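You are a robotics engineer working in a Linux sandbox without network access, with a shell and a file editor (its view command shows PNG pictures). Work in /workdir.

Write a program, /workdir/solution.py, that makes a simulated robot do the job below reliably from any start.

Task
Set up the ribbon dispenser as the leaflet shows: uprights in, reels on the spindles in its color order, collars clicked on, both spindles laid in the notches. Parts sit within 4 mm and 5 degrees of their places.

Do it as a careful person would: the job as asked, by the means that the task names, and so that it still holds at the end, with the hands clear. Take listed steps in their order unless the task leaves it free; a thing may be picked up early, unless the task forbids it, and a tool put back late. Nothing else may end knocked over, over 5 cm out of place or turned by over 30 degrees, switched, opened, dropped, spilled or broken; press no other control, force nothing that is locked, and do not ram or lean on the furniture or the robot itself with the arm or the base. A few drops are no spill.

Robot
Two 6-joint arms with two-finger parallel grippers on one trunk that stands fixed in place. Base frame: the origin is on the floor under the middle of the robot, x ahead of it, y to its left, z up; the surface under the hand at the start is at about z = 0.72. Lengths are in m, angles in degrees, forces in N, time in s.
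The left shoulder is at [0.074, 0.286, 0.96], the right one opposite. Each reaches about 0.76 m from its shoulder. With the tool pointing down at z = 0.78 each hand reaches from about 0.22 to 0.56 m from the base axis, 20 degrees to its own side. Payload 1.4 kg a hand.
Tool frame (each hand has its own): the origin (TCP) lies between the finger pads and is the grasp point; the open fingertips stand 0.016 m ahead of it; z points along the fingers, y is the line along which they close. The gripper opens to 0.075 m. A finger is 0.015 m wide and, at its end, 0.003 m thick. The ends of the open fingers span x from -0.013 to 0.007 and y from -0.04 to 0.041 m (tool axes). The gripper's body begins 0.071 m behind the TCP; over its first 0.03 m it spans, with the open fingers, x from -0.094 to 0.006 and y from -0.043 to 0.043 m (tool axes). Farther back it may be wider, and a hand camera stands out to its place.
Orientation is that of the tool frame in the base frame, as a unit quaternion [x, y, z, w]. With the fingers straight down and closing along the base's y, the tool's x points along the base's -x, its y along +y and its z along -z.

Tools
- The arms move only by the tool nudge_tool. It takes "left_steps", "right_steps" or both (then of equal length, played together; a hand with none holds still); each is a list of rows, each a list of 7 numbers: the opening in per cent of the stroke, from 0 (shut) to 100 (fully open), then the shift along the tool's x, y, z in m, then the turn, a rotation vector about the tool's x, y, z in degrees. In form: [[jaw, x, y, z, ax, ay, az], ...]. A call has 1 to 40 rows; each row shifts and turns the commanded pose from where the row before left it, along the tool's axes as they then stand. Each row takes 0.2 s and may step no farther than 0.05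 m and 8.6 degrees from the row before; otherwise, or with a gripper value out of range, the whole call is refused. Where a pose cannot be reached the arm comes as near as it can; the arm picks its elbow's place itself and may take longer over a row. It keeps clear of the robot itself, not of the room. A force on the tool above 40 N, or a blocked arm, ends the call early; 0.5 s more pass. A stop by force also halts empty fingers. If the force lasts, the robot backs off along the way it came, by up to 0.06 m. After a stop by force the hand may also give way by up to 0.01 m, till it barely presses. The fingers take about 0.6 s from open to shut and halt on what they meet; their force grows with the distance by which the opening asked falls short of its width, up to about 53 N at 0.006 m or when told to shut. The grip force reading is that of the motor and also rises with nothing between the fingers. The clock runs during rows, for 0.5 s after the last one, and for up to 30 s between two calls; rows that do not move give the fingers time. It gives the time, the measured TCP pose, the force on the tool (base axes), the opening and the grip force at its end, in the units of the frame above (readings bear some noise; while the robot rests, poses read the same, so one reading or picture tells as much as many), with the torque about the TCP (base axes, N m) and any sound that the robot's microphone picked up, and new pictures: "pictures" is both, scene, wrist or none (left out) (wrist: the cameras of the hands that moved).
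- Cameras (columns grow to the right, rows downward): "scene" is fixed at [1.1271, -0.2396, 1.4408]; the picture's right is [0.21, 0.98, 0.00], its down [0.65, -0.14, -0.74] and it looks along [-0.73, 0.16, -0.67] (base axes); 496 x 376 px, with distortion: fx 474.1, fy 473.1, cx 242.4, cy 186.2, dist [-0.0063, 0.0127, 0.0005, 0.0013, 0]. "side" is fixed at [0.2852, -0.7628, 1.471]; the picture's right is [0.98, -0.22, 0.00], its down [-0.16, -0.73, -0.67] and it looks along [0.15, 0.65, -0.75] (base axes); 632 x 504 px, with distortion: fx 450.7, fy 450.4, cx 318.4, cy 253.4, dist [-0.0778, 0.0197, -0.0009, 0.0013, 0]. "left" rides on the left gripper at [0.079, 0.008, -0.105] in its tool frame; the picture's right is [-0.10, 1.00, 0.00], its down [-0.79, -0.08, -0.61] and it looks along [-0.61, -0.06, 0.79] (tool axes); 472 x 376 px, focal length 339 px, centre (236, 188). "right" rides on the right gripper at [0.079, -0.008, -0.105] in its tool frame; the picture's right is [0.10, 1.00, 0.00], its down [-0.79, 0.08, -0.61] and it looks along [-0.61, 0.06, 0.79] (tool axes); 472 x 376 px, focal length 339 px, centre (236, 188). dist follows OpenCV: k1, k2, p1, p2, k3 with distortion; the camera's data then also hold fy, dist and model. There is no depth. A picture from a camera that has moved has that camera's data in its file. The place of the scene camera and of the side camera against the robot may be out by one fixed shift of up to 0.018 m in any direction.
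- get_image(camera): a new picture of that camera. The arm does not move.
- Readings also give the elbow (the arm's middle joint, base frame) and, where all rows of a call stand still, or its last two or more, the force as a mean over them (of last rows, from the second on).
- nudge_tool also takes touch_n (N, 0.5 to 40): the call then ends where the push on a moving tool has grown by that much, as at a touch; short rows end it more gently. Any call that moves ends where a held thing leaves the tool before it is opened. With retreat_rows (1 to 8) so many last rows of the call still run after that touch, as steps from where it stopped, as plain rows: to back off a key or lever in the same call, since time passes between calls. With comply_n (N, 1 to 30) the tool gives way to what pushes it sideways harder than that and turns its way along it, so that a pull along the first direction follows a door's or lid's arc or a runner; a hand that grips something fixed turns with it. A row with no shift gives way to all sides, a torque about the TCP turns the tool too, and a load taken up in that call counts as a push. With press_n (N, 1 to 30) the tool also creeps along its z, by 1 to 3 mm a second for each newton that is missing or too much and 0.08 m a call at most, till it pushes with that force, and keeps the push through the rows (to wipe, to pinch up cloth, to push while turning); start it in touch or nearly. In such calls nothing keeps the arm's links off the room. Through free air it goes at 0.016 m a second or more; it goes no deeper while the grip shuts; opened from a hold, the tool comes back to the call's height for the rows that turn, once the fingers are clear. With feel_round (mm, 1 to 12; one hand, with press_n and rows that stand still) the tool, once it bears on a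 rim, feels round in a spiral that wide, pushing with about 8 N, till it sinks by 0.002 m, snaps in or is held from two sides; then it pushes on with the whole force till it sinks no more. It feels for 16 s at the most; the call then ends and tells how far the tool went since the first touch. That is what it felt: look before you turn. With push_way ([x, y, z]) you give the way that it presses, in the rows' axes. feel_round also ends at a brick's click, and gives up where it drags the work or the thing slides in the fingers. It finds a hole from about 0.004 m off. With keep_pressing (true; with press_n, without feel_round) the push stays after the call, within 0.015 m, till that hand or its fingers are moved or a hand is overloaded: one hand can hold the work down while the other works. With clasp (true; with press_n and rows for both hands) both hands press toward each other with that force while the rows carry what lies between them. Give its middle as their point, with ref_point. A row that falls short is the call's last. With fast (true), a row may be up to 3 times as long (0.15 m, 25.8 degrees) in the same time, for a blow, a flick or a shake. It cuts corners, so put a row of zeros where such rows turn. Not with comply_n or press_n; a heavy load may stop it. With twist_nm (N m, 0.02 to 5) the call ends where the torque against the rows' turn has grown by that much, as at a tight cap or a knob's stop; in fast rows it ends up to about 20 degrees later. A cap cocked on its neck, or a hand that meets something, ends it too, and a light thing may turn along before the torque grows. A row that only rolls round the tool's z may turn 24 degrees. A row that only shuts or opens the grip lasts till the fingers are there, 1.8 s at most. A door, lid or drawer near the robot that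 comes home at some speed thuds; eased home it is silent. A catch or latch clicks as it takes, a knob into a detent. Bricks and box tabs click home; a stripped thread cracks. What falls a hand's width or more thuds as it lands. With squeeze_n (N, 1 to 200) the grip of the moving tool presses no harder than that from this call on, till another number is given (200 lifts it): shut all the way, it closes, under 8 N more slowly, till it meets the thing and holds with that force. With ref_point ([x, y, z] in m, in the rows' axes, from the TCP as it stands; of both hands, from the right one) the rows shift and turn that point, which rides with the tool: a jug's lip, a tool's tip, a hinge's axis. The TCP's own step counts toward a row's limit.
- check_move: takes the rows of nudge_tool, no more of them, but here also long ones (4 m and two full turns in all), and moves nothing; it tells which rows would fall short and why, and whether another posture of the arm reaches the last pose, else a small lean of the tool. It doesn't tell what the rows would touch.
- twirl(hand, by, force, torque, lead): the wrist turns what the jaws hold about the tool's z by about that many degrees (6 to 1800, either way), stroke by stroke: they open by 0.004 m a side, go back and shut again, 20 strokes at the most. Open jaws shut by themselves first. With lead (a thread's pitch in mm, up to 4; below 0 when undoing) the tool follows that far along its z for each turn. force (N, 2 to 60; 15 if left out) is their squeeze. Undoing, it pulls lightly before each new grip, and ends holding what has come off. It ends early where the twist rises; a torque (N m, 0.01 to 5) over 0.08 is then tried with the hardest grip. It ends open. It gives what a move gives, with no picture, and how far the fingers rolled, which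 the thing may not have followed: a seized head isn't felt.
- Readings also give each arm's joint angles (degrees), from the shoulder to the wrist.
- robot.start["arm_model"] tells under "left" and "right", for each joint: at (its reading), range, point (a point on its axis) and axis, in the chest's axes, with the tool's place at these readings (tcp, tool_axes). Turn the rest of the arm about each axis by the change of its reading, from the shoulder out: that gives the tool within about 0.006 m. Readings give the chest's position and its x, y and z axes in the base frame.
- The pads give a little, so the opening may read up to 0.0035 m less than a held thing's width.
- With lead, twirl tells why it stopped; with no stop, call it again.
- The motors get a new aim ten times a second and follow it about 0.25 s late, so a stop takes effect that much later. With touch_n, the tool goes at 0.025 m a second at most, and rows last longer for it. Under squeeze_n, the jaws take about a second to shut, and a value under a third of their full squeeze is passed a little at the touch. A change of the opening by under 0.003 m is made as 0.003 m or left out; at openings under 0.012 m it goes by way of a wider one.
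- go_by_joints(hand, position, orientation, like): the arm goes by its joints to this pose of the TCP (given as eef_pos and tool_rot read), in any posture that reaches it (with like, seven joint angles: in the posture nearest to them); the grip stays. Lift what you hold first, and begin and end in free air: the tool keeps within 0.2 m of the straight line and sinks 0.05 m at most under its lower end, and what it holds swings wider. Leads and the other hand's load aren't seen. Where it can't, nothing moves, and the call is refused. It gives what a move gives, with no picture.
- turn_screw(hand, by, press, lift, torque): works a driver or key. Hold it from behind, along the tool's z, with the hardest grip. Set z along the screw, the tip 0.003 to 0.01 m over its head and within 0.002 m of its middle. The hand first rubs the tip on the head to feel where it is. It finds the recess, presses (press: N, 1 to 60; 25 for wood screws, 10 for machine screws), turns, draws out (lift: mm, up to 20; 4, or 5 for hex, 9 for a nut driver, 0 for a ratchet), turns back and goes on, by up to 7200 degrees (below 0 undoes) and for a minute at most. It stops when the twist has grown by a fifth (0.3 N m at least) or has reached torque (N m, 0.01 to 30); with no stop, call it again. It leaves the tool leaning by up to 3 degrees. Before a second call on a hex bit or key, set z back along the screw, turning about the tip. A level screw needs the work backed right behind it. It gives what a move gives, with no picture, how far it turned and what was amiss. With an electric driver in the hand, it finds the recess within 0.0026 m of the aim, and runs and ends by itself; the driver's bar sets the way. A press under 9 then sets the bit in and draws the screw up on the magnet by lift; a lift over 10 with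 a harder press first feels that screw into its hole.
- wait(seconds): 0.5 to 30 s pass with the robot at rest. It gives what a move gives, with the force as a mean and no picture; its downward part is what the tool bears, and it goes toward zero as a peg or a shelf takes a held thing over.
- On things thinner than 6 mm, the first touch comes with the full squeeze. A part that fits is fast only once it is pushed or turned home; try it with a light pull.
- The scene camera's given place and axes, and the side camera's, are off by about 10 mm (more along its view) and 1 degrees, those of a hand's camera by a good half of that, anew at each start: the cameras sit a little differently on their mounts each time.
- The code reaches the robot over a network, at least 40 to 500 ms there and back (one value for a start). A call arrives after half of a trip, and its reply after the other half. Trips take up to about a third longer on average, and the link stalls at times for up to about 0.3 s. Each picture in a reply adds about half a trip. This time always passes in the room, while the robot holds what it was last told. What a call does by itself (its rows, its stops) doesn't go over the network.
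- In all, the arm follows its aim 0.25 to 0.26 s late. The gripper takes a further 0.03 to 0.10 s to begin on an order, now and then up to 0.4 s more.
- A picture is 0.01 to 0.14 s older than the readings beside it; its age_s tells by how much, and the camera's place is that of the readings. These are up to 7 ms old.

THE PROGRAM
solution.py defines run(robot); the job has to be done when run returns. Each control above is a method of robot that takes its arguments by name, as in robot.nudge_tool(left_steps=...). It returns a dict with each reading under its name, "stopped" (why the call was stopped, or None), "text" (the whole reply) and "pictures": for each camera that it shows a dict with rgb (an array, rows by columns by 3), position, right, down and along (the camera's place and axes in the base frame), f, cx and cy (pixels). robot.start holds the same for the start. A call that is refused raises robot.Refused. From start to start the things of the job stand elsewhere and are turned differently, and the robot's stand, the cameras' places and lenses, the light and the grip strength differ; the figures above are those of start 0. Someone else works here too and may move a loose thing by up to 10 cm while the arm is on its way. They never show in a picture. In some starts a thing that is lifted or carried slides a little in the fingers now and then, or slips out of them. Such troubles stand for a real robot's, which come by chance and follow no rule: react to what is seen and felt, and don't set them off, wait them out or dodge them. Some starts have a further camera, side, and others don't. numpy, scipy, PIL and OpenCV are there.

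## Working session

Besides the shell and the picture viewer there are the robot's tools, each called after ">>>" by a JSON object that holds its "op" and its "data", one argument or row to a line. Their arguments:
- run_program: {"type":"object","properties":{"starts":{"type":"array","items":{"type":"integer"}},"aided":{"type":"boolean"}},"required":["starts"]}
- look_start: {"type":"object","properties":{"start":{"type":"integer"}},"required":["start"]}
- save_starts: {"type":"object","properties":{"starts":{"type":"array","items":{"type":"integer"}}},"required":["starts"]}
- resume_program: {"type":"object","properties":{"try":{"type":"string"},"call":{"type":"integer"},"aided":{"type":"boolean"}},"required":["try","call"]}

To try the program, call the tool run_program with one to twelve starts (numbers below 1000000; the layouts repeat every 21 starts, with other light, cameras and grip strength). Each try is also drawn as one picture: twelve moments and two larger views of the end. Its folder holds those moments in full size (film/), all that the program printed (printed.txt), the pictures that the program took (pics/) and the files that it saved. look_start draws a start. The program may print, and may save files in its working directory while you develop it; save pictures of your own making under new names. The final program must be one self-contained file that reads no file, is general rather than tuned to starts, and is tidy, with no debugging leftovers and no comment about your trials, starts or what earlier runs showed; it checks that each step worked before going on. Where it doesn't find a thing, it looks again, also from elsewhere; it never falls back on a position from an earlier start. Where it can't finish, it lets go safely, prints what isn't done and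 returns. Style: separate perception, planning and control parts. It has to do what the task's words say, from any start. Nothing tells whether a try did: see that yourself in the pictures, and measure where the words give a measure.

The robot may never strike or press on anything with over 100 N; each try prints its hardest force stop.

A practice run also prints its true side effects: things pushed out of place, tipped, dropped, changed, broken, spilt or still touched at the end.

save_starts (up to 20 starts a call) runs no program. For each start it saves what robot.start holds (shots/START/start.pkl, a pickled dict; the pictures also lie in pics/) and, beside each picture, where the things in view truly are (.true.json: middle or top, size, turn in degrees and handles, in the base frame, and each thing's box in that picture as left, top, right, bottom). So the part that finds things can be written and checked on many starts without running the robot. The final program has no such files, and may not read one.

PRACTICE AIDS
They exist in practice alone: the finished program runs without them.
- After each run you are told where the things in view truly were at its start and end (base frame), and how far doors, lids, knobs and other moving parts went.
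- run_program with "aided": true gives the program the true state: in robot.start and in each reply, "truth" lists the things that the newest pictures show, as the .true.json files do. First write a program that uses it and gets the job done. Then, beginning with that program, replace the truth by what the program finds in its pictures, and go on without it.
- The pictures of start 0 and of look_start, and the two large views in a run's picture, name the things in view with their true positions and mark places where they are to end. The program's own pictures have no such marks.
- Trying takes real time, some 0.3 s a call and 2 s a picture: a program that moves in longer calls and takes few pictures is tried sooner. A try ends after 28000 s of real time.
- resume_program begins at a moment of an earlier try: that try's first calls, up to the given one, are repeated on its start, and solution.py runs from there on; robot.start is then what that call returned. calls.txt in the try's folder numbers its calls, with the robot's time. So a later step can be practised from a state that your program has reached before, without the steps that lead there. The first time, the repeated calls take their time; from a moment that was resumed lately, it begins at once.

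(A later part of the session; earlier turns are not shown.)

```bash
cd /workdir && cat src/f_plan.py
```

```text
# ======================================================================================================================
# Planning
# ======================================================================================================================

TRAVEL_ROOM, TRUNK_ROOM = 0.02, 6 * MM
GRASP_GAP = 8.5 * MM
GOOD_ENOUGH = -0.6
PARKED = np.array([-25, -12, 88, 72, 90, 0]) * DEG
# Postures from which the two hand cameras together see all of the table that the arms reach.
SURVEY = np.array([[-45, -20, 115, 80, 50, 70], [-10, 5, 85, 80, 70, 90], [30, 25, 60, 75, 50, 100],
                   [65, 5, 80, 80, 130, -35], [40, 35, 50, 50, 120, -100], [40, -35, 130, 65, 135, -100],
                   [-20, -10, 95, 70, 95, -100]]) * DEG
SEARCH_POINTS = np.array([[x, y, TABLE] for y in np.linspace(-0.5, 0.5, 6) for x in (0.28, 0.48, 0.68)])
# About how far the hand moves for a radian of each joint.
JOINT_LEVERS = np.array([0.4, 0.4, 0.35, 0.22, 0.17, 0.09])


class Clearance:
    """Tells how much room an arm has in given postures. The other arm stands where it is, and also takes the tool poses
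    `ahead`; alone, the arm holds nothing and the other one is parked."""

    def __init__(self, world, arm, opening, ignored=(), alone=False, ahead=()):
        self.model, self.room, self.zero_errors = arm.model, world.room, arm.zero_errors()
        balls = arm.model.balls(opening)
        on_tool, fingers = balls[:, 0] == 6, (balls[:, 0] == 6) & (balls[:, 3] > -0.03)
        balls[:, 4] += np.where(on_tool, np.where(fingers, 0, 2 * MM), 8 * MM)
        held = [thing for thing in world.things if thing.rests_on(arm)]
        for thing in () if alone else held:
            skin = transform(inverse(arm.pose()) @ thing.pose(), thing.shape.skin[::1 + len(held) // 4])
            balls = np.r_[balls, np.c_[np.full(len(skin), 6), skin, np.full(len(skin), 2 * MM)]]
        self.balls = balls
        self.own_pairs = ((balls[:, 0] == 6) & ((balls[:, 4] > 0.02) | (np.arange(len(balls)) % 12 == 0)),
                          (balls[:, 0] <= 1) | ((balls[:, 0] == 2) & (balls[:, 3] < 0.7 * FOREARM)))
        self.table_bonus = np.where(np.pad(fingers, (0, len(balls) - len(fingers))), 4 * MM, 0)
        self.bodies = [(thing.middle(), thing.shape.radius, thing.solids()) for thing in world.things
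                       if thing not in held and thing not in ignored]
        other = world.other(arm)
        other_balls = other.model.balls(other.stance.opening)
        other_balls = np.r_[other_balls[other_balls[:, 4] > 0.02], other_balls[other_balls[:, 4] <= 0.02][::3]]
        postures = [PARKED if alone else other.stance.posture] + [other.reading_for(tool) for tool in ahead]
        self.other = (np.concatenate([place_balls(other.true_frames(posture, 0.0)[0], other_balls) for posture in postures]),
                      np.tile(other_balls[:, 4] + 0.012, len(postures)))

    def __call__(self, postures):
        parts = [self.measure(postures[first:first + 200]) for first in range(0, len(postures), 200)]
        return np.concatenate(parts + [np.zeros(0)])

    def measure(self, postures):
        centres, radii = place_balls(self.model.frames(postures), self.balls), self.balls[:, 4]
        distances = np.minimum(self.room.distance(centres), centres[..., 2] - TABLE + self.table_bonus)
        # The robot keeps its arms off its trunk by what their motors read, not by where they truly are.
        as_read = place_balls(self.model.frames(postures - self.zero_errors), self.balls)
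        distances = np.minimum(distances, trunk_distance(as_read) - TRUNK_ROOM)
        reach = radii + TRAVEL_ROOM + 5 * MM
        for middle, radius, solids in self.bodies:
            near = cdist(centres.reshape(-1, 3), [middle]).reshape(distances.shape) < radius + reach
            distances[near] = np.minimum(distances[near], distance_from(solids, centres[near]))
        other, other_radii = self.other
        near = np.all((centres > other.min(axis=0) - 0.13) & (centres < other.max(axis=0) + 0.13), axis=-1)
        distances[near] = np.minimum(distances[near], (cdist(centres[near], other) - other_radii).min(axis=1))
        tool, links = self.own_pairs
        own = norm(centres[:, tool][:, :, None] - centres[:, links][:, None]).min(axis=(1, 2)) - 0.06
        return np.minimum(np.minimum((distances - radii)[:, self.balls[:, 0] >= 2].min(axis=1), own), TRAVEL_ROOM + 5 * MM)


class Goal:
    """Where a part is to go: a pose on a parent or in the room.

    The part's point `lead` meets the parent when it is `entry` above its place, where it has to be within `tolerance`;
    swaying to and fro by `sway`, it has found its way in when it has sunk by `started`. It is then pressed home with
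    `force`, or is left to `slide` that far down to its seat, where it keeps the given `play`. To let go, the fingers open
    by `gap` a side. The grasp is best if pitched by `pitch`.
    """

    def __init__(self, parent, local, entry=0.01, lead=0 * Z, tolerance=0.8 * MM, started=4.5 * MM, force=0,
                 gap=GRASP_GAP, slide=0.0, play=spread(0.2, 0.2), pitch=None, sway=0 * Z):
        self.parent, self.local, self.entry, self.lead, self.tolerance = parent, local, entry, lead, tolerance
        self.started, self.force, self.gap, self.play, self.pitch = started, force, gap, play, pitch
        self.seat, self.sway = local @ shift(-slide * Z), sway

    def pose(self):
        return self.parent.pose() @ self.local if self.parent else self.local

    def height_of(self, thing):
        return transform(thing.pose(), self.lead)[2] - transform(self.pose(), self.lead)[2]

    def holds(self, thing):
        """Whether a part has been seen to sit in this goal."""
        middle = shift(thing.shape.middle)
        offset = twist_between(self.seat @ middle, thing.local @ middle)
        return (thing.known() and thing.confirmed and thing.parent is self.parent
                and np.all(np.abs(offset[:5]) < (spread(2, 2.5) + 1.5 * self.play)[:5]))

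    def liking(self, grasps):
        pitches = np.arctan2(grasps[:, 0, 2], -grasps[:, 2, 2])[:, None]
        return 0.0 if self.pitch is None else -((pitches - self.pitch) / (60 * DEG)) ** 2


def slot_goal(base, end):
    local = shift([end * SLOT_OFFSET, 0, BASE_HEIGHT - TENON_HEIGHT]) @ turn(Z, np.pi / 2)
    return Goal(base, local, TENON_HEIGHT, force=12, play=spread([0.4, 0.3, 0.4], [0.6, 0.3, 0.3]), pitch=0.0)


def stand_goal(stand):
    return Goal(stand, IN_STAND, STUB_LENGTH, tolerance=1.2 * MM, started=6.5 * MM, force=3, play=spread(0.3, 0.15))


def rod_goal(spindle, level):
    """A reel's place on a standing spindle, over so many others. The hand takes it down till it has not far to fall."""
    seat = ROD_START + level * REEL_HEIGHT
    lowest = np.clip(SPINDLE_LENGTH - 0.07, seat + 3 * MM, seat + 0.062)
    return Goal(spindle, shift(lowest * Z), SPINDLE_LENGTH - lowest, tolerance=2 * MM, started=6.5 * MM,
                slide=lowest - seat, play=spread([1.7, 1.7, 0.7], 0.3), pitch=35 * DEG)


def collar_goal(spindle):
    return Goal(spindle, shift(ROD_END * Z), SPINDLE_LENGTH - ROD_END, tolerance=1 * MM, started=6 * MM,
                force=4, play=spread([0.3, 0.3, 1.0], 0.5), pitch=15 * DEG)


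def notch_goal(base, row):
    """A spindle's place in the notches on one side (row) of the base's long axis, with its head toward the base's -x."""
    middle = (STUB_LENGTH + ROD_END + COLLAR_HEIGHT) / 2 - 1.3 * MM
    floor = BASE_HEIGHT - TENON_HEIGHT + UPRIGHT_HEIGHT - NOTCH_DEPTH
    local = shift([0, row * NOTCH_OFFSET, floor + PIN_RADIUS]) @ turn(Y, np.pi / 2) @ shift(-middle * Z)
    return Goal(base, local, 0.033, middle * Z, started=0.027, force=4, play=spread([1.2, 1.2, 1.5], 0.4),
                gap=4 * MM, sway=5 * MM * Z)


def free_seats(world, thing):
    """The goals that a part of this kind could sit in, and that no other part has taken."""
    base, kind = world.all("base")[0], thing.shape.kind
    standing = [spindle for spindle in world.all("spindle") if spindle.parent in world.all("stand")]
    if is_full(thing):
        goals = [notch_goal(base, row) for row in (1, -1)] + [stand_goal(stand) for stand in world.all("stand")]
    else:
        goals = {"upright": [slot_goal(base, end) for end in (1, -1)],
                 "spindle": [stand_goal(stand) for stand in world.all("stand")],
                 "reel": [rod_goal(spindle, len(world.on(spindle))) for spindle in standing],
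                 "collar": [collar_goal(spindle) for spindle in standing]}.get(kind, [])
    return [goal for goal in goals if goal.parent.known()
            and all(norm(other.local[:3, 3] - goal.seat[:3, 3]) > 0.015 for other in world.on(goal.parent))]


def way_out(tools, distance):
    """Tool poses drawn back from a grasp: along the fingers and upward."""
    return shift(unit(0.6 * Z - tools[..., :3, 2]) * distance) @ tools


def leeway(arm, postures):
    """The leeway of true postures, and of those that the motors read in them."""
    as_read = arm.model.solve(shift(-arm.errors[:3]) @ arm.model.tool(postures)) - arm.zero_errors()
    return np.minimum(arm.model.leeway(postures), arm.model.leeway(as_read))


def rate(arm, clearance, stations, strict):
    """How well an arm can take each tool pose of stations[0] and those that go with it; minus infinity if not at all.
    Unless strict, the margins may be used up."""
    least_spare, least_room = (0.0, 1.5 * MM) if strict else (-3.5 * DEG, -2 * MM)
    postures = np.array([arm.model.solve(tools) for tools in stations])
    spare = leeway(arm, postures).min(axis=0)
    room = np.where(spare > least_spare, 1.0, -1.0)
    for station in postures:
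        left = room > least_room
        room[left] = np.minimum(room[left], clearance(station[left]))
    twisted = np.sum(((np.nan_to_num(postures[0][..., 4:]) - [np.pi / 2, 0]) / [70 * DEG, 150 * DEG]) ** 2, axis=-1)
    score = -(1 - np.minimum(spare / (18 * DEG), 1)) ** 2 - 2 * (1 - np.minimum(room / (6 * MM), 1)) ** 2 - 0.3 * twisted
    return np.where(room > least_room, score, -np.inf)


def rate_grasps(world, arm, thing, goal, grip, grasps=None, strict=True):
    """Scores of holding a part at a goal, to take it from there or to put it there, by grasp and symmetry."""
    tools = goal.pose() @ thing.shape.symmetries @ (grip.grasps if grasps is None else grasps)[:, None]
    load = [other for other in world.things if other.rests_on(thing)]
    clearance = Clearance(world, arm, grip.opening(goal.gap), load, alone=True)
    stations = [tools, way_out(tools, 0.03), way_out(tools, 0.06), shift((goal.entry + 0.02) * Z) @ tools]
    return rate(arm, clearance, stations, strict) - grip.drawback / 2


def rate_holds(world, thing, goal=None):
    """The scores of all grasps of a part at a goal, or where it is, by arm and grip."""
    goal = goal or Goal(None, thing.pose(), entry=0.02)
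    return {(arm, grip): rate_grasps(world, arm, thing, goal, grip) for arm in world.arms for grip in thing.grips}


def best_of(holds):
    return max(scores.max() for scores in holds.values())


class Move:
    """One carry of a part: by which arm, in which grip and grasp, turned by which symmetry, and to which goal."""

    def __init__(self, thing=None, goal=None, arm=None, grip=None, scores=np.full((1, 1), -np.inf)):
        self.thing, self.goal, self.arm, self.grip, self.score = thing, goal, arm, grip, scores.max()
        if self:
            grasp, symmetry = np.unravel_index(scores.argmax(), scores.shape)
            self.grasp, self.symmetry = grip.grasps[grasp], thing.shape.symmetries[symmetry]

    def __bool__(self):
        return bool(np.isfinite(self.score))

    def __gt__(self, other):
        return self.score > other.score

    def tool(self):
        """The tool's pose as it takes hold."""
        return self.thing.pose() @ self.symmetry @ self.grasp


def best_carry(world, thing, holds, goal):
    """The best carry between a goal and the place whose holds have been rated."""
    best = Move()
    for (arm, grip), scores in holds.items():
        usable, ends = scores.max(axis=1) > best.score, np.full((len(scores), 1), -np.inf)
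        if usable.any():
            ends[usable, 0] = rate_grasps(world, arm, thing, goal, grip, grip.grasps[usable]).max(axis=1)
            best = max(best, Move(thing, goal, arm, grip, scores + ends))
    return best


def plan_carry(world, thing, goal, failures):
    """The next carry that brings a part toward a goal: straight there, or to a stopover where it is grasped anew.
    After failures, the choice is varied."""
    dice = np.random.default_rng(failures)
    starts = {key: scores - dice.random((len(scores), 1)) * 0.3 * max(failures - 1, 0)
              for key, scores in rate_holds(world, thing).items()}

    def liked(holds):
        return {(arm, grip): scores + goal.liking(grip.grasps) for (arm, grip), scores in holds.items()}

    best = best_carry(world, thing, liked(starts), goal)
    if best.score > GOOD_ENOUGH or best_of(starts) == -np.inf:
        return best
    ends = liked(rate_holds(world, thing, goal))
    for stopover in stopovers(world, thing):
        if best.score >= best_of(starts) + best_of(ends) + GOOD_ENOUGH - 0.15:
            break
        first = best_carry(world, thing, starts, stopover)
        if first.score + GOOD_ENOUGH > best.score:
            first.score += best_carry(world, thing, ends, stopover).score + GOOD_ENOUGH
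            best = max(best, first)
    return best


def plan_fetch(world, thing):
    """A carry of a part to a free place where it is easy to reach."""
    starts, best = rate_holds(world, thing), Move()
    for place in free_places(world, thing):
        if best.score >= best_of(starts) + GOOD_ENOUGH:
            break
        if norm(place.pose()[:2, 3] - thing.pose()[:2, 3]) > 0.1:
            best = max(best, best_carry(world, thing, starts, place))
    return best


def plan_drag(world, disc):
    """A straight slide over the table that brings a reel or a collar to where it can be grasped."""
    hook, room, best = hook_grip(disc.shape), table_room(world, disc), Move()
    starts = {arm: rate_grasps(world, arm, disc, Goal(None, disc.pose()), hook) for arm in world.arms}
    for way in SPINS[:, :3, 0]:
        for distance in np.arange(0.015, 0.16, 0.015):
            goal = Goal(None, shift(distance * way) @ disc.pose(), entry=0.02)
            if least_room(room, transform(goal.pose(), disc.shape.skin)) < 5 * MM or -12 * distance < best.score:
                break
            gain = best_of(rate_holds(world, disc, goal)) - 12 * distance
            for arm, scores in starts.items():
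                if scores.max() + gain > best.score:
                    best = max(best, Move(disc, goal, arm, hook, scores + rate_grasps(world, arm, disc, goal, hook) + gain))
    return best


def plan_push(world, collar, goal, failures):
    """The way to set a hand's fingertips on a collar that sits on its spindle. After failures, the choice is varied."""
    grip, dice = push_grip(), np.random.default_rng(failures)
    move = max(Move(collar, goal, arm, grip, rate_grasps(world, arm, collar, goal, grip) + 6 * goal.liking(grip.grasps)
                    - dice.random(len(collar.shape.symmetries)) * 0.1 * failures) for arm in world.arms)
    if not move:
        raise Failure("a collar cannot be reached to push it home")
    return move


def plan_move(world, thing, goal, failures):
    """The next move that brings a part toward a goal, or (None) within easy reach. A part that cannot be grasped is
    dragged nearer, or else a loose part in front of it is taken away."""
    move = plan_carry(world, thing, goal, failures) if goal else plan_fetch(world, thing)
    if not move and thing.shape.kind in ("reel", "collar") and thing.parent is None:
        move = plan_drag(world, thing)
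    shoulder = min((arm.model.root for arm in world.arms), key=lambda root: norm(root - thing.middle()))
    front = thing.middle() + 0.06 * unit((shoulder - thing.middle()) * [1, 1, 0])
    for other in sorted(world.things, key=lambda other: norm(other.middle() - front)):
        if not move and other is not thing and lies_loose(other) and norm(other.middle() - front) < 0.14:
            move = plan_fetch(world, other)
    if not move:
        raise Failure(f"the {thing.name} cannot be brought to its place")
    return move


def hard_to_reach(world):
    """The loose parts that no hand could grasp well once the uprights stand in the base, the nearest first."""
    future = copy.deepcopy(world)
    for upright, end in zip(future.all("upright"), (1, -1)):
        goal = slot_goal(future.all("base")[0], end)
        upright.place(goal.seat, goal.play, goal.parent)
    return sorted((thing for thing, later in zip(world.kit, future.kit)
                   if lies_loose(thing) and best_of(rate_holds(future, later)) < 2 * GOOD_ENOUGH),
                  key=lambda thing: thing.middle()[0])


def table_room(world, ignored):
    """For each cell of the table, how far it is from the nearest part and from where the table is not bare."""
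    cells = world.room.floor
    room = ndimage.distance_transform_edt(world.room.bare) * Room.CELL
    for thing in world.things:
        if not thing.rests_on(ignored):
            room = np.minimum(room, distance_from(thing.solids(), cells + (thing.middle()[2] - TABLE) * Z))
    return room


def least_room(room, points):
    return ndimage.map_coordinates(room, (points - Room.CORNER)[:, :2].T / Room.CELL, order=1).min()


def free_places(world, thing):
    """Free places on the table where a part can be set down, those that both arms reach well first."""
    cells, room = world.room.floor, table_room(world, thing)
    reaches = np.array([norm(cells[..., :2] - arm.model.root[:2]) for arm in world.arms])
    merit = 3 * np.minimum(room, thing.shape.radius + 0.02) - np.abs(reaches - 0.4).max(axis=0)
    merit[(room < thing.grips[0].width / 2 + 0.012) | (world.room.work_area == 0)] = -np.inf
    skin = np.concatenate([transform(inverse(thing.pose()) @ part.pose(), part.shape.skin)
                           for part in world.things if part.rests_on(thing)])
    for _ in range(14):
        point = cells[np.unravel_index(merit.argmax(), merit.shape)]
        if not np.isfinite(merit.max()):
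            return
        merit[norm(cells - point) < 0.05] = -np.inf
        for yaw in degrees_from(0, 330, 30) if thing.shape is SPINDLE else [0.0]:
            pose = lying_pose(thing, point, yaw)
            if least_room(room, transform(pose, skin)) > 0.01:
                yield Goal(None, pose)


def stopovers(world, thing):
    """Where a part can be put down for a while."""
    return free_seats(world, thing) if thing.shape is UPRIGHT else free_places(world, thing)


class Router:
    """Finds postures by which an arm gets from one end to the other and keeps some room, less near ends that have less."""

    def __init__(self, clearance, ends, room):
        self.clearance, self.ends, self.room, self.end_room = clearance, ends, room, clearance(ends) - 1.5 * MM

    def advance(self, first, second):
        """How far the arm gets on the straight way between two postures."""
        line = np.linspace(first, second, int(norm((second - first) * JOINT_LEVERS) / 0.01) + 3)
        for index in range(1, len(line), 12):
            part = line[index:index + 12]
            away = cdist(part * JOINT_LEVERS, self.ends * JOINT_LEVERS)
            free = self.clearance(part) >= np.minimum((self.end_room + self.room * away / 0.13).min(axis=1), self.room)
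            if not free.all():
                return line[max(index + free.argmin() - 2, 0)]
        return second

    def grow(self, tree, target):
        """Add a branch toward a posture to a tree, which is a list of ways from its root; returns that way."""
        way = min(tree, key=lambda way: norm((way[-1] - target) * JOINT_LEVERS))
        tree.append(way + [self.advance(way[-1], target)])
        return tree[-1]

    def shorten(self, route):
        if len(route) < 3:
            return route
        straight = (index for index in range(len(route) - 1, 1, -1) if self.advance(route[0], route[index]) is route[index])
        return route[:1] + self.shorten(route[next(straight, 1):])

    def search(self, targets):
        """Grow a tree from each end toward the targets and toward the other tree, till they meet; None if they don't."""
        trees = [[[end]] for end in self.ends]
        for target in targets:
            for side in (0, 1):
                way = self.grow(trees[side], target)
                back = self.grow(trees[1 - side], way[-1])
                if back[-1] is way[-1]:
                    route = self.shorten(way + back[-2::-1])
                    route = [posture for a, b in zip(route, route[1:]) for posture in np.linspace(a, b, 5)]
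                    return self.shorten(route[::-1])[::2 * side - 1]
        return None


def plan_route(world, arm, goal, opening):
    """Postures by which an arm gets from where it is to a goal posture, touching nothing."""
    model, clearance, dice = arm.model, Clearance(world, arm, opening), np.random.default_rng(0)
    start, rough = model.solve(arm.pose()), arm.stance.posture + arm.zero_errors()
    ends = np.array([start if norm(start - rough) < 30 * DEG else rough, goal])
    tools = model.tool(ends)
    raised = ([model.solve(shift(height * Z) @ tools) for height in (0.04, 0.09, 0.15, 0.22)]
              + [model.solve(way_out(tools, distance)) for distance in (0.04, 0.1)]
              + [ends - np.array([0, angle, 0, 0, 0, 0]) for angle in degrees_from(10, 40, 15)])
    scattered = ends[0] + dice.random((300, 6)) * (ends[1] - ends[0])
    scattered += np.linspace(5, 35, 300)[:, None] * DEG * dice.normal([0, -1, 0, 0, 0, 0], 1, (300, 6))
    targets = np.concatenate(raised + [scattered])
    frames = model.frames(targets)
    in_front = np.sum((frames[:, 4, :3, 3] - model.root) * frames[:, 0, :3, 0], axis=1) > 0.12
    targets = [goal, *targets[(leeway(arm, targets) > 0) & in_front & (frames[:, 6, 2, 3] < TABLE + 0.45)][:150]]
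    for room, count in ((TRAVEL_ROOM, 40), (0.013, 80), (0.006, 150)):
        route = Router(clearance, ends, room).search(targets[:count])
        if route:
            return route
    raise NoWay(f"the {arm.hand} arm finds no free way")


def plan_look(world, arm, point, distance, elevation, across, subjects, ahead):
    """A tool pose from which a hand's camera sees a point from about this distance and elevation, and at right angles
    to the direction `across`, clear of the other hand's poses `ahead`; None if there is none."""
    dice, count = np.random.default_rng(0), 4000
    bearing = np.arctan2(*(point - arm.model.root)[[1, 0]])
    tools = (turn(Z, bearing) @ turn(Y, dice.uniform(95, 205, count) * DEG) @ turn(X, dice.uniform(-65, 65, count) * DEG)
             @ turn(Z, dice.uniform(-110, 110, count) * DEG))
    ranges = distance * np.exp(dice.uniform(-0.1, 0.9, count))
    sights = tools[:, :3, :3] @ arm.mount[:3, :3] @ unit(np.array([0, -0.27, 1]))
    eyes = point - sights * ranges[:, None]
    tools[:, :3, 3] = eyes - tools[:, :3, :3] @ arm.mount[:3, 3]
    postures = arm.model.solve(tools)
    costs = np.abs(np.log(ranges / distance)) + ((np.arcsin(-sights[:, 2]) - elevation) / (35 * DEG)) ** 2
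    costs += 2 * (sights @ across) ** 2 + 0.3 * norm((postures - arm.stance.posture) * JOINT_LEVERS)
    order = np.argsort(np.where(leeway(arm, postures) > 5 * DEG, costs, np.inf))[:300]
    clearance = Clearance(world, arm, STROKE, ahead=ahead)
    (centres, radii), watched = Clearance(world, arm, STROKE).other, world.around(*subjects)
    for index in order[leeway(arm, postures[order]) > 5 * DEG]:
        line = np.linspace(eyes[index], point - 0.06 * sights[index], 12)
        if (clearance(postures[[index]])[0] > TRAVEL_ROOM and (cdist(line, centres) > radii).all()
                and world.room.distance(line).min() > 0
                and not hidden(eyes[index], point[None], world.screens(eyes[index], point, 0.0, watched))[0]):
            return tools[index]
    return None
```

```bash
cd /workdir && cat src/g_control.py src/h_work.py src/i_job.py
```

```text
# ======================================================================================================================
# Control
# ======================================================================================================================

class Hand:
    """Drives one arm and its gripper. Poses are true ones; trim is what the command adds to them against friction."""

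    STIFFNESS, FRICTION = np.array([85, 85, 85, 11, 11, 11]), np.array([0, 0, 0, 0.25, 0.25, 0.25])

    def __init__(self, robot, world, arm):
        self.robot, self.world, self.arm = robot, world, arm
        self.command, self.opening, self.trim = arm.stance.tool, STROKE, np.eye(4)
        self.snaps = 0

    def hold_still(self):
        """Make the present pose the commanded one, so that the command is known."""
        tool, posture = self.arm.stance.tool, self.arm.stance.posture
        self.world.read(self.robot.go_by_joints(hand=self.arm.hand, position=tool[:3, 3].tolist(),
                                                orientation=Rotation.from_matrix(tool[:3, :3]).as_quat().tolist(),
                                                like=np.insert(posture / DEG, 2, 0).tolist()))
        self.command = tool

    def send(self, poses, look=False, **options):
        """Command one pose a row, as the motors would read it; returns the hand camera's view if it is to look."""
        rows = []
        for pose in poses + poses[-1:] * look:
            step, self.command = twist_between(self.command, pose), pose
            rows.append([100 * self.opening / STROKE] + (step / spread(1 / MM, 1)).tolist())
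        for first in range(0, len(rows), 40):
            pictures = "wrist" if look and first + 40 >= len(rows) else "none"
            reply = self.robot.nudge_tool(**{self.arm.hand + "_steps": rows[first:first + 40]}, pictures=pictures, **options)
            views = self.world.read(reply)
            self.snaps += any(line.startswith("heard") and ("snap" in line or "click" in line)
                              for line in reply["text"].splitlines())
            if reply["stopped"] or "out of reach" in reply["text"]:
                self.command, self.trim = self.arm.stance.tool, np.eye(4)
                raise Failure(f"the {self.arm.hand} hand was stopped" if reply["stopped"] else "a pose was out of reach")
            self.check_grip()
        return views[0] if look else None

    def grips(self, thing):
        return abs(self.arm.stance.opening - thing.grip.width + 1.5 * MM) < 4.5 * MM

    def check_grip(self):
        for thing in self.world.on(self.arm):
            if not self.grips(thing):
                raise Failure(f"the {thing.name} is not between the fingers")

    def follow(self, path, step, look):
        """Go along a dense path of poses, gently off and on, by at most `step` a row."""
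        turned = np.arccos(np.clip((np.sum(path[1:, :3, :3] * path[:-1, :3, :3], axis=(1, 2)) - 1) / 2, -1, 1))
        effort = np.maximum(norm(np.diff(path[:, :3, 3], axis=0)), turned * 0.27) / step
        effort = np.r_[0, np.cumsum(effort + 1e-9)]
        count = np.arange(int(effort[-1]) + (3 if effort[-1] > 1 else 1)) + 1
        speeds = np.minimum(np.minimum(count / 2, count[::-1] / 3), 1)
        poses = []
        for place in np.interp(np.cumsum(speeds) / speeds.sum() * effort[-1], effort, np.arange(len(path))):
            index = min(int(place), len(path) - 2)
            poses.append(path[index] @ from_twist((place - index) * twist_between(path[index], path[index + 1])))
        return self.send(poses, look)

    def travel(self, tool, opening=None, look=False):
        """Go to a pose by a way that touches nothing."""
        model, opening = self.arm.model, self.opening if opening is None else opening
        route = plan_route(self.world, self.arm, model.solve(tool, np.inf), max(opening, self.arm.stance.opening))
        postures = np.concatenate([np.linspace(a, b, 30) for a, b in zip(route, route[1:])])
        first = np.nan_to_num(model.solve(self.command) - route[0])
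        postures += np.linspace(first, self.arm.reading_for(tool) - route[-1], len(postures))
        self.opening, self.trim = opening, np.eye(4)
        return self.follow(np.r_[[self.command], model.tool(postures)], 0.03, look)

    def command_for(self, tool, force=None):
        """The command that holds the tool at a pose while it pushes with a force."""
        posture = self.arm.reading_for(tool @ self.trim, self.arm.stance.slack)
        if force is not None:
            frames = self.arm.model.frames(posture)
            axes = np.einsum("jab,jb->ja", frames[:6, :3, :3], self.arm.model.axes)
            torques = np.cross(axes, transform(frames[6], 0.01 * Z) - frames[:6, :3, 3]) @ force
            posture = posture + (torques - self.FRICTION * np.tanh(torques / 0.3)) / self.STIFFNESS
        return self.arm.model.tool(posture)

    def glide(self, tool, step=0.012, look=False, force=None):
        """Go straight to a pose."""
        return self.follow(np.array([self.command, self.command_for(tool, force)]), step, look)

    def learn(self, tool, point):
        """Trim the command by what a point of the tool lacks of its place in a pose; returns how much that was."""
        lever = shift(point)
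        error = twist_between(self.arm.pose() @ lever, tool @ lever)
        trim = twist_between(lever, self.trim @ lever) + 0.55 * error
        self.trim = lever @ from_twist(np.clip(trim, -spread(16, 4), spread(16, 4))) @ inverse(lever)
        return norm(error[:3])

    def settle(self, tool, point=0 * Z, tolerance=1 * MM, tries=10):
        """Go straight to a pose, and correct till a point of the tool is in its place; the tolerance grows by and by."""
        for attempt in range(tries):
            self.glide(tool, 0.008)
            lack = self.learn(tool, point)
            if lack < tolerance * (1 + attempt / 8):
                return
            if attempt >= 2 and lack > 0.012:
                raise Failure(f"the {self.arm.hand} hand does not get to its place")

    def press(self, tool, force):
        """Push straight down toward a pose, and trim the command by how far the tool has strayed sideways; returns
        how far that was."""
        self.glide(tool, 0.007, force=-force * Z)
        return self.learn(shift((self.arm.pose() - tool)[2, 3] * Z) @ tool, 0 * Z)

    def set_opening(self, opening, squeeze=200, look=False):
        self.opening = opening
        return self.send([self.command] * 2, look, squeeze_n=squeeze)

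    def back_off(self, tool):
        """Go straight to a pose, if it is within reach."""
        if leeway(self.arm, self.arm.model.solve(tool)) > -3 * DEG:
            self.trim = np.eye(4)
            self.glide(tool)

    def park(self):
        if norm((self.arm.stance.posture - PARKED) * JOINT_LEVERS) > 0.04:
            self.travel(self.arm.model.tool(PARKED))


# ======================================================================================================================
# Control: looking round
# ======================================================================================================================

class Lookout:
    """Moves the cameras, to find parts and to make sure of them."""

    def __init__(self, robot, world, hands):
        self.robot, self.world, self.hands = robot, world, hands

    def make_room_for(self, arm):
        """Park the other arm; if this one is in its way, it goes first."""
        try:
            self.hands[self.world.other(arm)].park()
        except NoWay:
            self.hands[arm].park()
            self.hands[self.world.other(arm)].park()

    def park_both(self):
        lower = min(self.world.arms, key=lambda arm: arm.pose()[2, 3])
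        self.make_room_for(lower)
        self.hands[lower].park()

    def picture(self, camera):
        return self.world.read(self.robot.get_image(camera=camera))[0]

    def look_at(self, arm, point, distance, things=(), elevation=30 * DEG, across=0 * Z, ahead=()):
        """Have a free hand's camera look at a point; returns its view, or the scene camera's if it finds no place."""
        tool = plan_look(self.world, arm, point, distance, elevation, across, things, ahead)
        try:
            return self.picture("scene") if tool is None else self.hands[arm].travel(tool, STROKE, look=True)
        except NoWay:
            return self.picture("scene")

    def look_round(self, points, distance, things=(), elevation=60 * DEG, across=0 * Z):
        """Views of some points from both hands, first from the nearer one."""
        for arm in sorted(self.world.arms, key=lambda arm: norm(points - arm.model.root).min()):
            self.make_room_for(arm)
            for point in points[norm((points - arm.model.root)[:, :2]) < 0.75]:
                view = self.look_at(arm, point, distance, things, elevation, across)
                self.world.watch(view, *things)
                yield view

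    def survey(self):
        """Look over the whole table, and find the kit and what else stands there."""
        world = self.world
        self.park_both()
        fixed, views = [self.picture(name) for name in world.fixed_cameras], []
        for arm, hand in self.hands.items():
            views += [hand.travel(arm.model.tool(posture), look=True) for posture in SURVEY]
            hand.park()
        calibrate(world, views + fixed)
        overview = Overview(world, views + fixed)
        self.find_lost(overview, but=SPINDLE)
        world.place_rack()
        base = world.all("base")[0]
        world.room.set_bare(overview.bare_table(), None if base.lost else base.middle())
        self.find_lost(overview)
        self.search()
        world.room.set_work_area(np.array([thing.middle() for thing in world.kit]))

    def find_lost(self, overview, but=None):
        for thing in self.world.lost():
            if thing.shape is not but:
                overview.find(thing, [(goal.seat, goal.play, goal.parent) for goal in free_seats(self.world, thing)])

    def search(self):
        """Find the lost parts: near where they were last, else anywhere on the table."""
        for thing in self.world.lost():
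            if thing.lost and thing.last_seen is not None:
                spot = np.r_[thing.last_seen[:2], TABLE]
                self.find_lost(Overview(self.world, list(self.look_round(spot + [0.05 * X, -0.05 * X], 0.36))))
        for distance, elevation in ((0.34, 70 * DEG), (0.42, 40 * DEG)):
            if self.world.lost():
                self.find_lost(Overview(self.world, list(self.look_round(SEARCH_POINTS, distance, (), elevation))))
        if self.world.lost():
            raise Failure("cannot find the " + ", the ".join(thing.name for thing in self.world.lost()))

    def make_sure_of(self, thing):
        """Look at a part till it shows where it is supposed to be; if it does not, it is lost."""
        thing.confirmed = False
        distance, across = 0.22 + thing.shape.radius, thing.pose()[:3, 2] * [1, 1, 0]
        for elevation in (35 * DEG, 65 * DEG)[::1 if thing.parent else -1]:
            if any(thing.confirmed for _ in self.look_round(thing.middle()[None], distance, [thing], elevation, across)):
                return
        thing.lose()

    def clear_doubts(self):
        """Make sure of all parts that have not shown where they should have. What is on a spindle stays on it."""
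        for thing in self.world.kit:
            doubted = thing.misses >= 2 and thing.parent not in self.world.all("spindle")
            if thing.known() and (doubted or not thing.confirmed):
                self.make_sure_of(thing)
        self.search()


# ======================================================================================================================
# Control: handling parts
# ======================================================================================================================

class Worker:
    """Picks parts up and puts them in place."""

    def __init__(self, robot):
        self.world = World(robot.start)
        self.hands = {arm: Hand(robot, self.world, arm) for arm in self.world.arms}
        self.lookout = Lookout(robot, self.world, self.hands)

    def approach(self, move):
        """Bring a hand up to a part, and see on the way that the part is still there."""
        thing, hand, watch, planned = move.thing, self.hands[move.arm], self.world.watch, move.tool()
        self.lookout.make_room_for(move.arm)
        from_afar = watch(hand.travel(way_out(planned, 0.06), move.grip.opening(GRASP_GAP), look=True), thing)
        seen = watch(hand.glide(way_out(planned, 0.035), look=True), thing)
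        if (from_afar if seen is None else seen) is False or norm(move.tool()[:3, 3] - planned[:3, 3]) > 8 * MM:
            thing.confirmed = False
            raise Failure(f"the {thing.name} is not where it was")
        hand.learn(way_out(planned, 0.035), 0 * Z)
        hand.settle(way_out(move.tool(), 0.02), tries=1)

    def drag(self, move):
        """Slide a disc over the table, with the shut fingertips in its bore. If it does not show afterwards, it may be
        wedged on them, and is shed just over the table."""
        disc, hand = move.thing, self.hands[move.arm]
        self.approach(move)
        hand.settle(shift(8 * MM * Z) @ move.tool(), tolerance=1.5 * MM)
        hand.press(move.tool(), 3)
        start, way = move.tool(), (move.goal.pose() - disc.pose())[:3, 3]
        disc.place(move.goal.pose(), spread([8, 8, 0.1], 0.1))
        for share in np.linspace(0, 1, 2 + int(norm(way) / 0.02))[1:]:
            hand.press(shift(share * way) @ start, 3)
        hand.glide(shift(0.012 * Z + way) @ start)
        if self.world.watch(hand.glide(way_out(shift(way) @ start, 0.06), look=True), disc) is False:
            hand.settle(shift(5 * MM * Z + way) @ start, tolerance=3 * MM)
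            hand.set_opening(2 * REEL_BORE)
            hand.glide(way_out(shift(way) @ start, 0.06))

    def pick(self, move):
        thing, arm, hand = move.thing, move.arm, self.hands[move.arm]
        self.approach(move)
        hand.settle(way_out(move.tool(), 0.008), tries=1)
        hand.settle(move.tool(), tolerance=1.3 * MM)
        hand.set_opening(0.0, move.grip.squeeze)
        thing.grip = move.grip
        offset = twist_between(arm.pose(), move.tool()) * [1, 0, 1, 0, 1, 0]
        lift = 0.04 + 0.02 * (thing.parent is not None)
        thing.place(from_twist(offset) @ inverse(move.grasp), spread(0.3, 0.4), arm)
        thing.loosen(slack_about(thing, arm.pose(), [1.2, 0, 1.2], [0, 1.5, 0]))
        thing.loosen(np.diag(spread([0, 0, 3], 0) ** 2) * (thing.grips is SPINDLE.grips))
        self.world.shake(thing)
        hand.check_grip()
        self.world.watch(hand.glide(shift(lift * Z) @ arm.pose(), 0.008, look=True), thing)

    def rate_goal(self, thing, goal):
        return rate_grasps(self.world, thing.parent, thing, goal, thing.grip, inverse(thing.local)[None], strict=False)[0]

    def carry(self, thing, goal):
        """Carry a held part to just over its goal. Returns the tool's pose as a function of the part's height."""
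        hand, scores = self.hands[thing.parent], self.rate_goal(thing, goal)
        if not np.isfinite(scores.max()):
            raise Failure(f"the {thing.name} cannot be put in its place as it is held")
        symmetry = thing.shape.symmetries[scores.argmax()]

        def tool(height):
            return shift(height * Z) @ goal.pose() @ symmetry @ inverse(thing.local)

        view = hand.travel(tool(goal.entry + 0.02), look=True)
        self.world.shake(thing)
        self.world.watch(view, goal.parent, thing)
        hand.learn(tool(goal.entry + 0.02), thing.local[:3, 3])
        return tool

    def release(self, thing, goal):
        """Open the fingers and draw back; returns the hand's view from there."""
        arm, hand = thing.parent, self.hands[thing.parent]
        thing.place(goal.seat, goal.play, goal.parent)
        self.world.shake(thing)
        hand.set_opening(thing.grip.opening(goal.gap))
        hand.trim = np.eye(4)
        return hand.glide(way_out(arm.pose(), 0.06), look=True)

    def set_down(self, thing, goal):
        hand, tool = self.hands[thing.parent], self.carry(thing, goal)
        hand.settle(tool(6 * MM), tries=1)
        hand.glide(tool(-1 * MM), 0.004)
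        view = self.release(thing, goal)
        thing.loosen(table_slack(thing, 2, 2))
        self.world.watch(view, thing)

    def lower(self, thing, goal, tool, floor):
        """Push a held part gently down for as long as it sinks; tells whether it got down to a height, the floor."""
        heights, sway = [np.inf] * 4 + [goal.height_of(thing)], goal.pose()[:3, :3] @ goal.sway * (floor > 0)
        ways = itertools.cycle([-sway, sway, np.cross(Z, sway), np.cross(sway, Z)])
        while floor < heights[-1] < heights[-5 if sway.any() else -2] - 1 * MM:
            aside = shift(next(ways) * min(len(heights) / 5, 2))
            self.hands[thing.parent].glide(aside @ tool(heights[-1] - 4 * MM), 0.003, force=-2.8 * Z)
            heights.append(goal.height_of(thing))
        return heights[-1] <= floor

    def enter(self, thing, goal):
        """Carry a held part to its goal and get it started there, with the other hand's camera looking on from the
        side. Returns the tool's pose as a function of the part's height."""
        arm, hand, helper = thing.parent, self.hands[thing.parent], self.world.other(thing.parent)
        tool = self.carry(thing, goal)
        mouth = transform(goal.pose(), goal.lead) + (goal.entry + 0.03) * Z
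        depth = max(mouth[2] - TABLE - 0.1, 0)
        view = self.lookout.look_at(helper, mouth - 0.7 * depth * Z, 0.24 + 0.9 * depth, [goal.parent, thing],
                                    across=unit(np.cross(arm.pose()[:3, 1], Z)), ahead=[tool(0), way_out(tool(0), 0.06)])
        for attempt in range(6):
            self.world.watch(view, goal.parent, thing)
            if any(other.misses >= 2 for other in self.world.kit if goal.parent.rests_on(other) and other.parent is None):
                raise Failure(f"the {goal.parent.name} is not where it was")
            aside = turn(Z, 2.4 * attempt) @ shift(0.4 * max(attempt - 1, 0) * MM * X) @ turn(Z, -2.4 * attempt)
            hand.settle(aside @ tool(goal.entry + 4 * MM), transform(thing.local, goal.lead), goal.tolerance)
            hand.glide(aside @ tool(goal.entry - 3 * MM), 0.003)
            hand.glide(aside @ tool(goal.entry - 4 * MM), 0.003, force=-1.7 * Z)
            if self.lower(thing, goal, lambda height: aside @ tool(height), goal.entry - goal.started):
                return tool
            self.world.watch(hand.glide(tool(goal.entry + 0.014), 0.006, look=True), goal.parent, thing)
            view = self.lookout.picture(helper.hand)
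        raise Failure(f"the {thing.name} does not go in")

    def insert(self, thing, goal):
        """Put a held part in its goal, press it home and see how it sits there."""
        arm, hand = thing.parent, self.hands[thing.parent]
        tool = self.enter(thing, goal)
        hand.press(tool(0), min(goal.force, 2.5))
        if goal.force:
            self.lower(thing, goal, tool, -0.03)
            hand.press(tool(min(goal.height_of(thing), 0)), goal.force)
            hand.glide(tool(goal.height_of(thing)))
        self.world.watch(self.release(thing, goal), goal.parent, thing)
        self.world.watch(self.lookout.picture(self.world.other(arm).hand), goal.parent, thing)

    def push(self, move):
        """Push a collar down its spindle, harder and harder, till it is heard to snap or the spindle begins to lean."""
        collar, hand, snaps = move.thing, self.hands[move.arm], self.snaps()
        self.approach(move)
        hand.settle(shift(4 * MM * Z) @ move.tool())
        for force in (3, 6, 10, 14, 17, 20, 23, 26, 29):
            if hand.press(move.tool(), force) > 7 * MM or self.snaps() > snaps:
                break
        hand.trim = np.eye(4)
        hand.glide(shift(2 * MM * Z) @ move.tool(), 0.007)
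        hand.set_opening(collar.grip.opening(GRASP_GAP))
        self.world.watch(hand.glide(way_out(move.tool(), 0.05), look=True), collar)

    def snaps(self):
        return sum(hand.snaps for hand in self.hands.values())

    def free_hands(self):
        """After a failure, take the hands away from the work, and put down what they still hold."""
        for arm, hand in self.hands.items():
            for thing in self.world.on(arm):
                if not hand.grips(thing):
                    thing.lose()
        for arm, hand in self.hands.items():
            for thing in self.world.on(arm):
                hand.back_off(shift(0.03 * Z) @ arm.pose())
                self.lookout.make_room_for(arm)
                places = [] if thing.shape.kind in ("reel", "collar") else free_seats(self.world, thing)
                for place in itertools.chain(free_places(self.world, thing), places):
                    if np.isfinite(self.rate_goal(thing, place).max()):
                        return (self.insert if place.parent else self.set_down)(thing, place)
                raise Failure(f"there is no place to put the {thing.name} down")
        for arm, hand in self.hands.items():
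            if hand.opening == 0:
                hand.set_opening(min(arm.stance.opening + 0.015, STROKE))
                hand.back_off(way_out(arm.pose(), 0.05))

    def make(self, move):
        if move.grip not in move.thing.grips:
            return self.drag(move)
        self.pick(move)
        return (self.insert if move.goal.parent else self.set_down)(move.thing, move.goal)

    def bring(self, thing, goal=None):
        """Get a part into its goal and see it sit there, or (None) within easy reach; try again after failures."""
        failures = []
        for _ in range(14):
            try:
                self.free_hands()
                self.lookout.clear_doubts()
                if goal.holds(thing) if goal else thing not in hard_to_reach(self.world):
                    return
                self.make(plan_move(self.world, thing, goal, len(failures)))
            except Failure as failure:
                failures.append(str(failure))
                print("Setback:", failure)
                if failures.count(failures[-1]) >= 4:
                    raise
        raise Failure(f"the {thing.name} does not come to sit in its place")

    def click_on(self, collar, goal):
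        """Put a collar on its spindle, and push it till it has been heard to snap."""
        snaps = self.snaps()
        for failures in range(7):
            self.bring(collar, goal)
            if self.snaps() > snaps:
                return
            try:
                self.push(plan_push(self.world, collar, goal, failures))
            except Failure as failure:
                print("Setback:", failure)
        raise Failure("a collar does not click")


# ======================================================================================================================
# The job
# ======================================================================================================================

def put_uprights_in(worker, _):
    world = worker.world
    for thing in hard_to_reach(world):
        worker.bring(thing)
    base, uprights = world.all("base")[0], sorted(world.all("upright"), key=lambda upright: upright.middle()[0])
    for goal in sorted((slot_goal(base, end) for end in (1, -1)), key=lambda goal: goal.pose()[1, 3] - goal.pose()[0, 3]):
        worker.bring(max(uprights, key=lambda upright: (goal.holds(upright), upright.parent is None)), goal)


def put_reels_on(worker, spindles):
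    world = worker.world
    for spindle, colours in zip(spindles, COLOUR_ORDER):
        if spindle.parent is None:
            worker.bring(spindle, min(free_seats(world, spindle), key=lambda goal: goal.pose()[0, 3]))
        for level, colour in enumerate(colours):
            worker.bring(world.reels[colour], rod_goal(spindle, level))


def click_collars_on(worker, spindles):
    for spindle, collar in zip(spindles, worker.world.all("collar")):
        worker.click_on(collar, collar_goal(spindle))
        spindle.grips = [FULL_SPINDLE_GRIP]


def lay_spindles_in(worker, spindles):
    """Lay both spindles in, then make sure that laying the second has left the first in its place."""
    for spindle, row in 2 * list(zip(spindles, (1, -1))):
        spindle.confirmed = False
        worker.bring(spindle, notch_goal(worker.world.all("base")[0], row))


STAGES = {"uprights in": put_uprights_in, "reels on the spindles": put_reels_on,
          "collars clicked on": click_collars_on, "spindles laid in the notches": lay_spindles_in}


def run(robot):
    worker, left_to_do = Worker(robot), list(STAGES)
    try:
        for hand in worker.hands.values():
            hand.hold_still()
        worker.lookout.survey()
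        spindles = sorted(worker.world.all("spindle"), key=lambda spindle: spindle.middle()[0])
        for name, stage in STAGES.items():
            stage(worker, spindles)
            left_to_do.remove(name)
    except Failure as failure:
        print(f"Stopped, because {failure}. Not done: {'; '.join(left_to_do)}.")
    for withdraw in (worker.free_hands, worker.lookout.park_both):
        try:
            withdraw()
        except Failure as failure:
            print(f"Could not withdraw, because {failure}.")
    if not left_to_do:
        print("The dispenser is set up.")
```

```bash
cd /workdir && cat tools/all.sh && cat tools/ideal.py | head -120 && cat tools/d.sh && cat src/dev.py && cat tools/t43.py
```

```text
cd /workdir; python3 $1 runs/012_start{42,43,45,48,49,51} runs/014_start{44,46,50,52} > /tmp/a.txt 2>&1 & python3 $1 runs/012_start{53,54,55,56,57,59} runs/014_start{58,60,61,62} > /tmp/b.txt 2>&1; wait; cat /tmp/a.txt /tmp/b.txt | grep -v "is set up"
"""ideal.py RUN... : recorded survey, then the whole job with ideal kinematics and sight"""
from fake import *
import time
for run in [os.path.abspath(a) for a in sys.argv[1:] if a.startswith('runs')]:
    n=run.split('start')[-1];os.environ.update(DEVLOG='dev%s.txt'%n,DEVPKL='/dev/null',DEVFIT='/dev/null')
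    G=load();f=Fake(run,G,22);L=G['Lookout'];old=L.survey;t0=time.time()
    def survey(s):
        old(s);G['log']('SURVEYED %.0fs'%(time.time()-t0))
        def watch(w,view,*sub):
            for t in w.kit:t.confirmed,t.misses=True,0
            return True
        G['World'].watch=watch;G['Hand'].grips=lambda *a:True
        if os.environ.get('STOP'):raise End
    L.survey=survey;print(n,end=': ')
    try:G['run'](f)
    except End:print()
    sys.stdout.flush()
python3 /workdir/tools/dg.py "$@" | sed -E 's/ (ora|yel|gre|tea|blu|red|pin|whi|pur|bla)\b/./g; s/\{The dispenser is set up. /OK/; s/is not where it was/gone/g; s/is not between fingers/nogrip/g; s/ arm finds no free way/ noway/g; s/\{A collar took[^}]*\}/noclick/g'


# ---- dev hooks ----
import pickle, time, traceback, os
np.set_printoptions(precision=1, suppress=True, linewidth=200)
LOG = open(os.environ.get('DEVLOG', 'dev.txt'), 'w', buffering=1)
def log(*a): print(*a, file=LOG)
class Spy:
    def __init__(s, robot):
        s.r = robot; s.start = robot.start; s.Refused = robot.Refused; s.n = 0; s.truth = robot.start.get('truth'); s.t0 = time.time(); s.spent = 0
        s.f = open(os.environ.get('DEVPKL', 'calls.pkl'), 'wb'); s.dump('start', {}, robot.start)
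    def dump(s, name, k, r):
        r = dict(r); r['pictures'] = {c: dict(p, rgb=cv2.imencode('.png', p['rgb'], [cv2.IMWRITE_PNG_COMPRESSION, 1])[1]) for c, p in (r.get('pictures') or {}).items()}
        pickle.dump((name, k, r), s.f); s.f.flush()
    def __getattr__(s, name):
        def call(**k):
            t = time.time(); r = getattr(s.r, name)(**k); s.spent += time.time() - t; s.n += 1; s.dump(name, k, r); s.truth = r.get('truth', s.truth)
            h = k.get('hand') or ('left' if 'left_steps' in k else 'right')
            if 'clock' in r:
                known = ('left', 'right', 'chest', 'clock', 'truth')
                extra = [l for l in r['text'].split('\n') if l and not l.startswith(known)]
                log('#%d' % s.n, 't%.0f' % r['clock'], h[0], name[:2], len(k.get(h + '_steps', ())), np.array(r[h + '_eef_pos']) * 1e3, 'F', np.array(r[h + '_ft_force']), 'w%.1f' % (r[h + '_width'] * 1e3), 'g%.0f' % r[h + '_grip_force'], 'PIC' if r.get('pictures') else '', *[e[:200] for e in extra])
            else: log('#%d' % s.n, name, k)
            return r
        return call
SPY = None
def wrap(cls, name, after=None, before=None):
    f = getattr(cls, name) if cls else globals()[name]
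    def g(*a, **k):
        if before: before(*a, **k)
        t = time.time(); r = f(*a, **k)
        if after: after(r, time.time() - t, *a, **k)
        return r
    if cls: setattr(cls, name, g)
    else: globals()[name] = g
FITS = []; OVER = open(os.environ.get('DEVFIT', 'fits.pkl'), 'wb')
wrap(World, 'fit', lambda r, dt, *a: FITS.append(r[0]))
TR = []
wrap(None, 'trace_spindle', lambda r, dt, *a: TR.append(r[1]))
wrap(Overview, 'evidence', lambda r, dt, o, t: log('  EVID', t.name, t.middle() * 1e3, '%.2f' % r, true_error(t)))
wrap(Lookout, 'make_sure_of', None, lambda l, t: log('SURE?', t.name, t.misses, t.confirmed))
wrap(Thing, 'lose', None, lambda t: log('LOST', t.name))
wrap(Worker, 'bring', lambda r, dt, w, t, g=None: log('DONE', t.name, g and twist_between(g.seat @ shift(t.shape.middle), t.local @ shift(t.shape.middle)) / spread(1, 1)))
def true_error(thing):
    c = [t for t in SPY.truth or [] if t['name'].endswith(thing.shape.kind)]
    if not c: return ''
    t = min(c, key=lambda t: norm(t['centre'] - thing.middle())); d = (thing.middle() - t['centre']) * 1e3
    return 'err%s tilt%d/%.0f' % (d, t['tilt'], angle_between(thing.pose()[:3, 2], Z) / DEG) if norm(d) < 40 else ''
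def _tb(w, view, thing, *a): FITS.clear(); TR.clear(); thing._was = thing.middle(), thing.pose()
def _ta(r, dt, w, view, thing, slacks=()):
    if r is None: return
    if TR: return log('    trace', thing.name, r, *['%.2f' % (t or 0) for t in TR], 'moved', (thing.middle() - thing._was[0]) * 1e3, true_error(thing))
    f = max(FITS, key=lambda f: f.share)
    pickle.dump((getattr(view, 'n', -1), getattr(view, 'cam', ''), thing.name, r, f.pixels), OVER); OVER.flush()
    mv = (thing.middle() - thing._was[0]) * 1e3
    if len(slacks) != 1 or not r or norm(mv) > 2: log('    see', thing.name, r, ' '.join('%.2f(%.1f)' % (f.share, f.surprise()) for f in FITS), 'n%d' % f.amount, 'moved', mv, '%.1fd' % (angle_between(thing.pose()[:3, 2], thing._was[1][:3, 2]) / DEG), true_error(thing))
wrap(World, 'track', _ta, _tb)
def _rd(r, dt, w, reply):
    for v, c in zip(r, reply.get('pictures') or {}): v.n, v.cam = SPY.n, c
wrap(World, 'read', _rd)
def pitch_of(g): return np.arctan2(g[0, 2], -g[2, 2]) / DEG
wrap(None, 'plan_move', lambda m, dt, w, thing, goal, *a: log('  PLAN', m.thing.name, 'w%.0f' % (m.grip.width * 1e3), 'at', m.thing.middle() * 1e3, '%.2f' % m.score, '%.1fs' % dt, *((m.arm.hand, 'pitch %.0f' % pitch_of(m.grasp), 'h%.0f' % (m.grasp[2, 3] * 1e3), 'direct' if m.goal is goal else m.goal.pose()[:3, 3] * 1e3) if m.arm else ())))
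wrap(None, 'plan_route', lambda r, dt, *a: log('  route', len(r), '%.1fs' % dt, r[-1] / DEG) if dt > 1 or len(r) > 4 else 0)
wrap(Hand, 'learn', None, lambda h, tool, p: log('      lack', (transform(tool, p) - transform(h.arm.pose(), p)) * 1e3))
def print(*a, file=None, _p=print):
    if file or a[0] != 'Setback:': _p(*a, file=file)
    if file is None: _p('PRINT', *a, file=LOG)
_run = globals().get('run')
def run(robot):
    global SPY
    SPY = Spy(robot)
    try: (globals().get('main') or _run)(SPY)
    except Exception: log("\n".join(l for l in traceback.format_exc().splitlines()[-16:] if "^^" not in l)); print('CRASH', traceback.format_exc().splitlines()[-1])
    log('END calls', SPY.n, 'real %.0f' % (time.time() - SPY.t0), 'in calls %.0f' % SPY.spent)
wrap(Worker, 'lower', lambda r, dt, w, t, g, tool, floor: log('  BLOCKED') if not r and floor > -0.03 else 0)
wrap(Goal, 'height_of', lambda r, dt, g, t: log('  HEIGHT', t.name, (transform(t.pose(), g.lead) - transform(g.pose(), g.lead) - g.entry * Z) * 1e3))
from grab import *
import time
G=module(log='/dev/stdout');globals().update({k:v for k,v in G.items() if k not in('print','__name__')})
for p in sys.argv[1:]:
  w,o=restore(G,p)[:2]
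  for t in w.lost():t0=time.time();print(o.find(t,[]),'%.0fs'%(time.time()-t0),true_error(t),flush=True)
```

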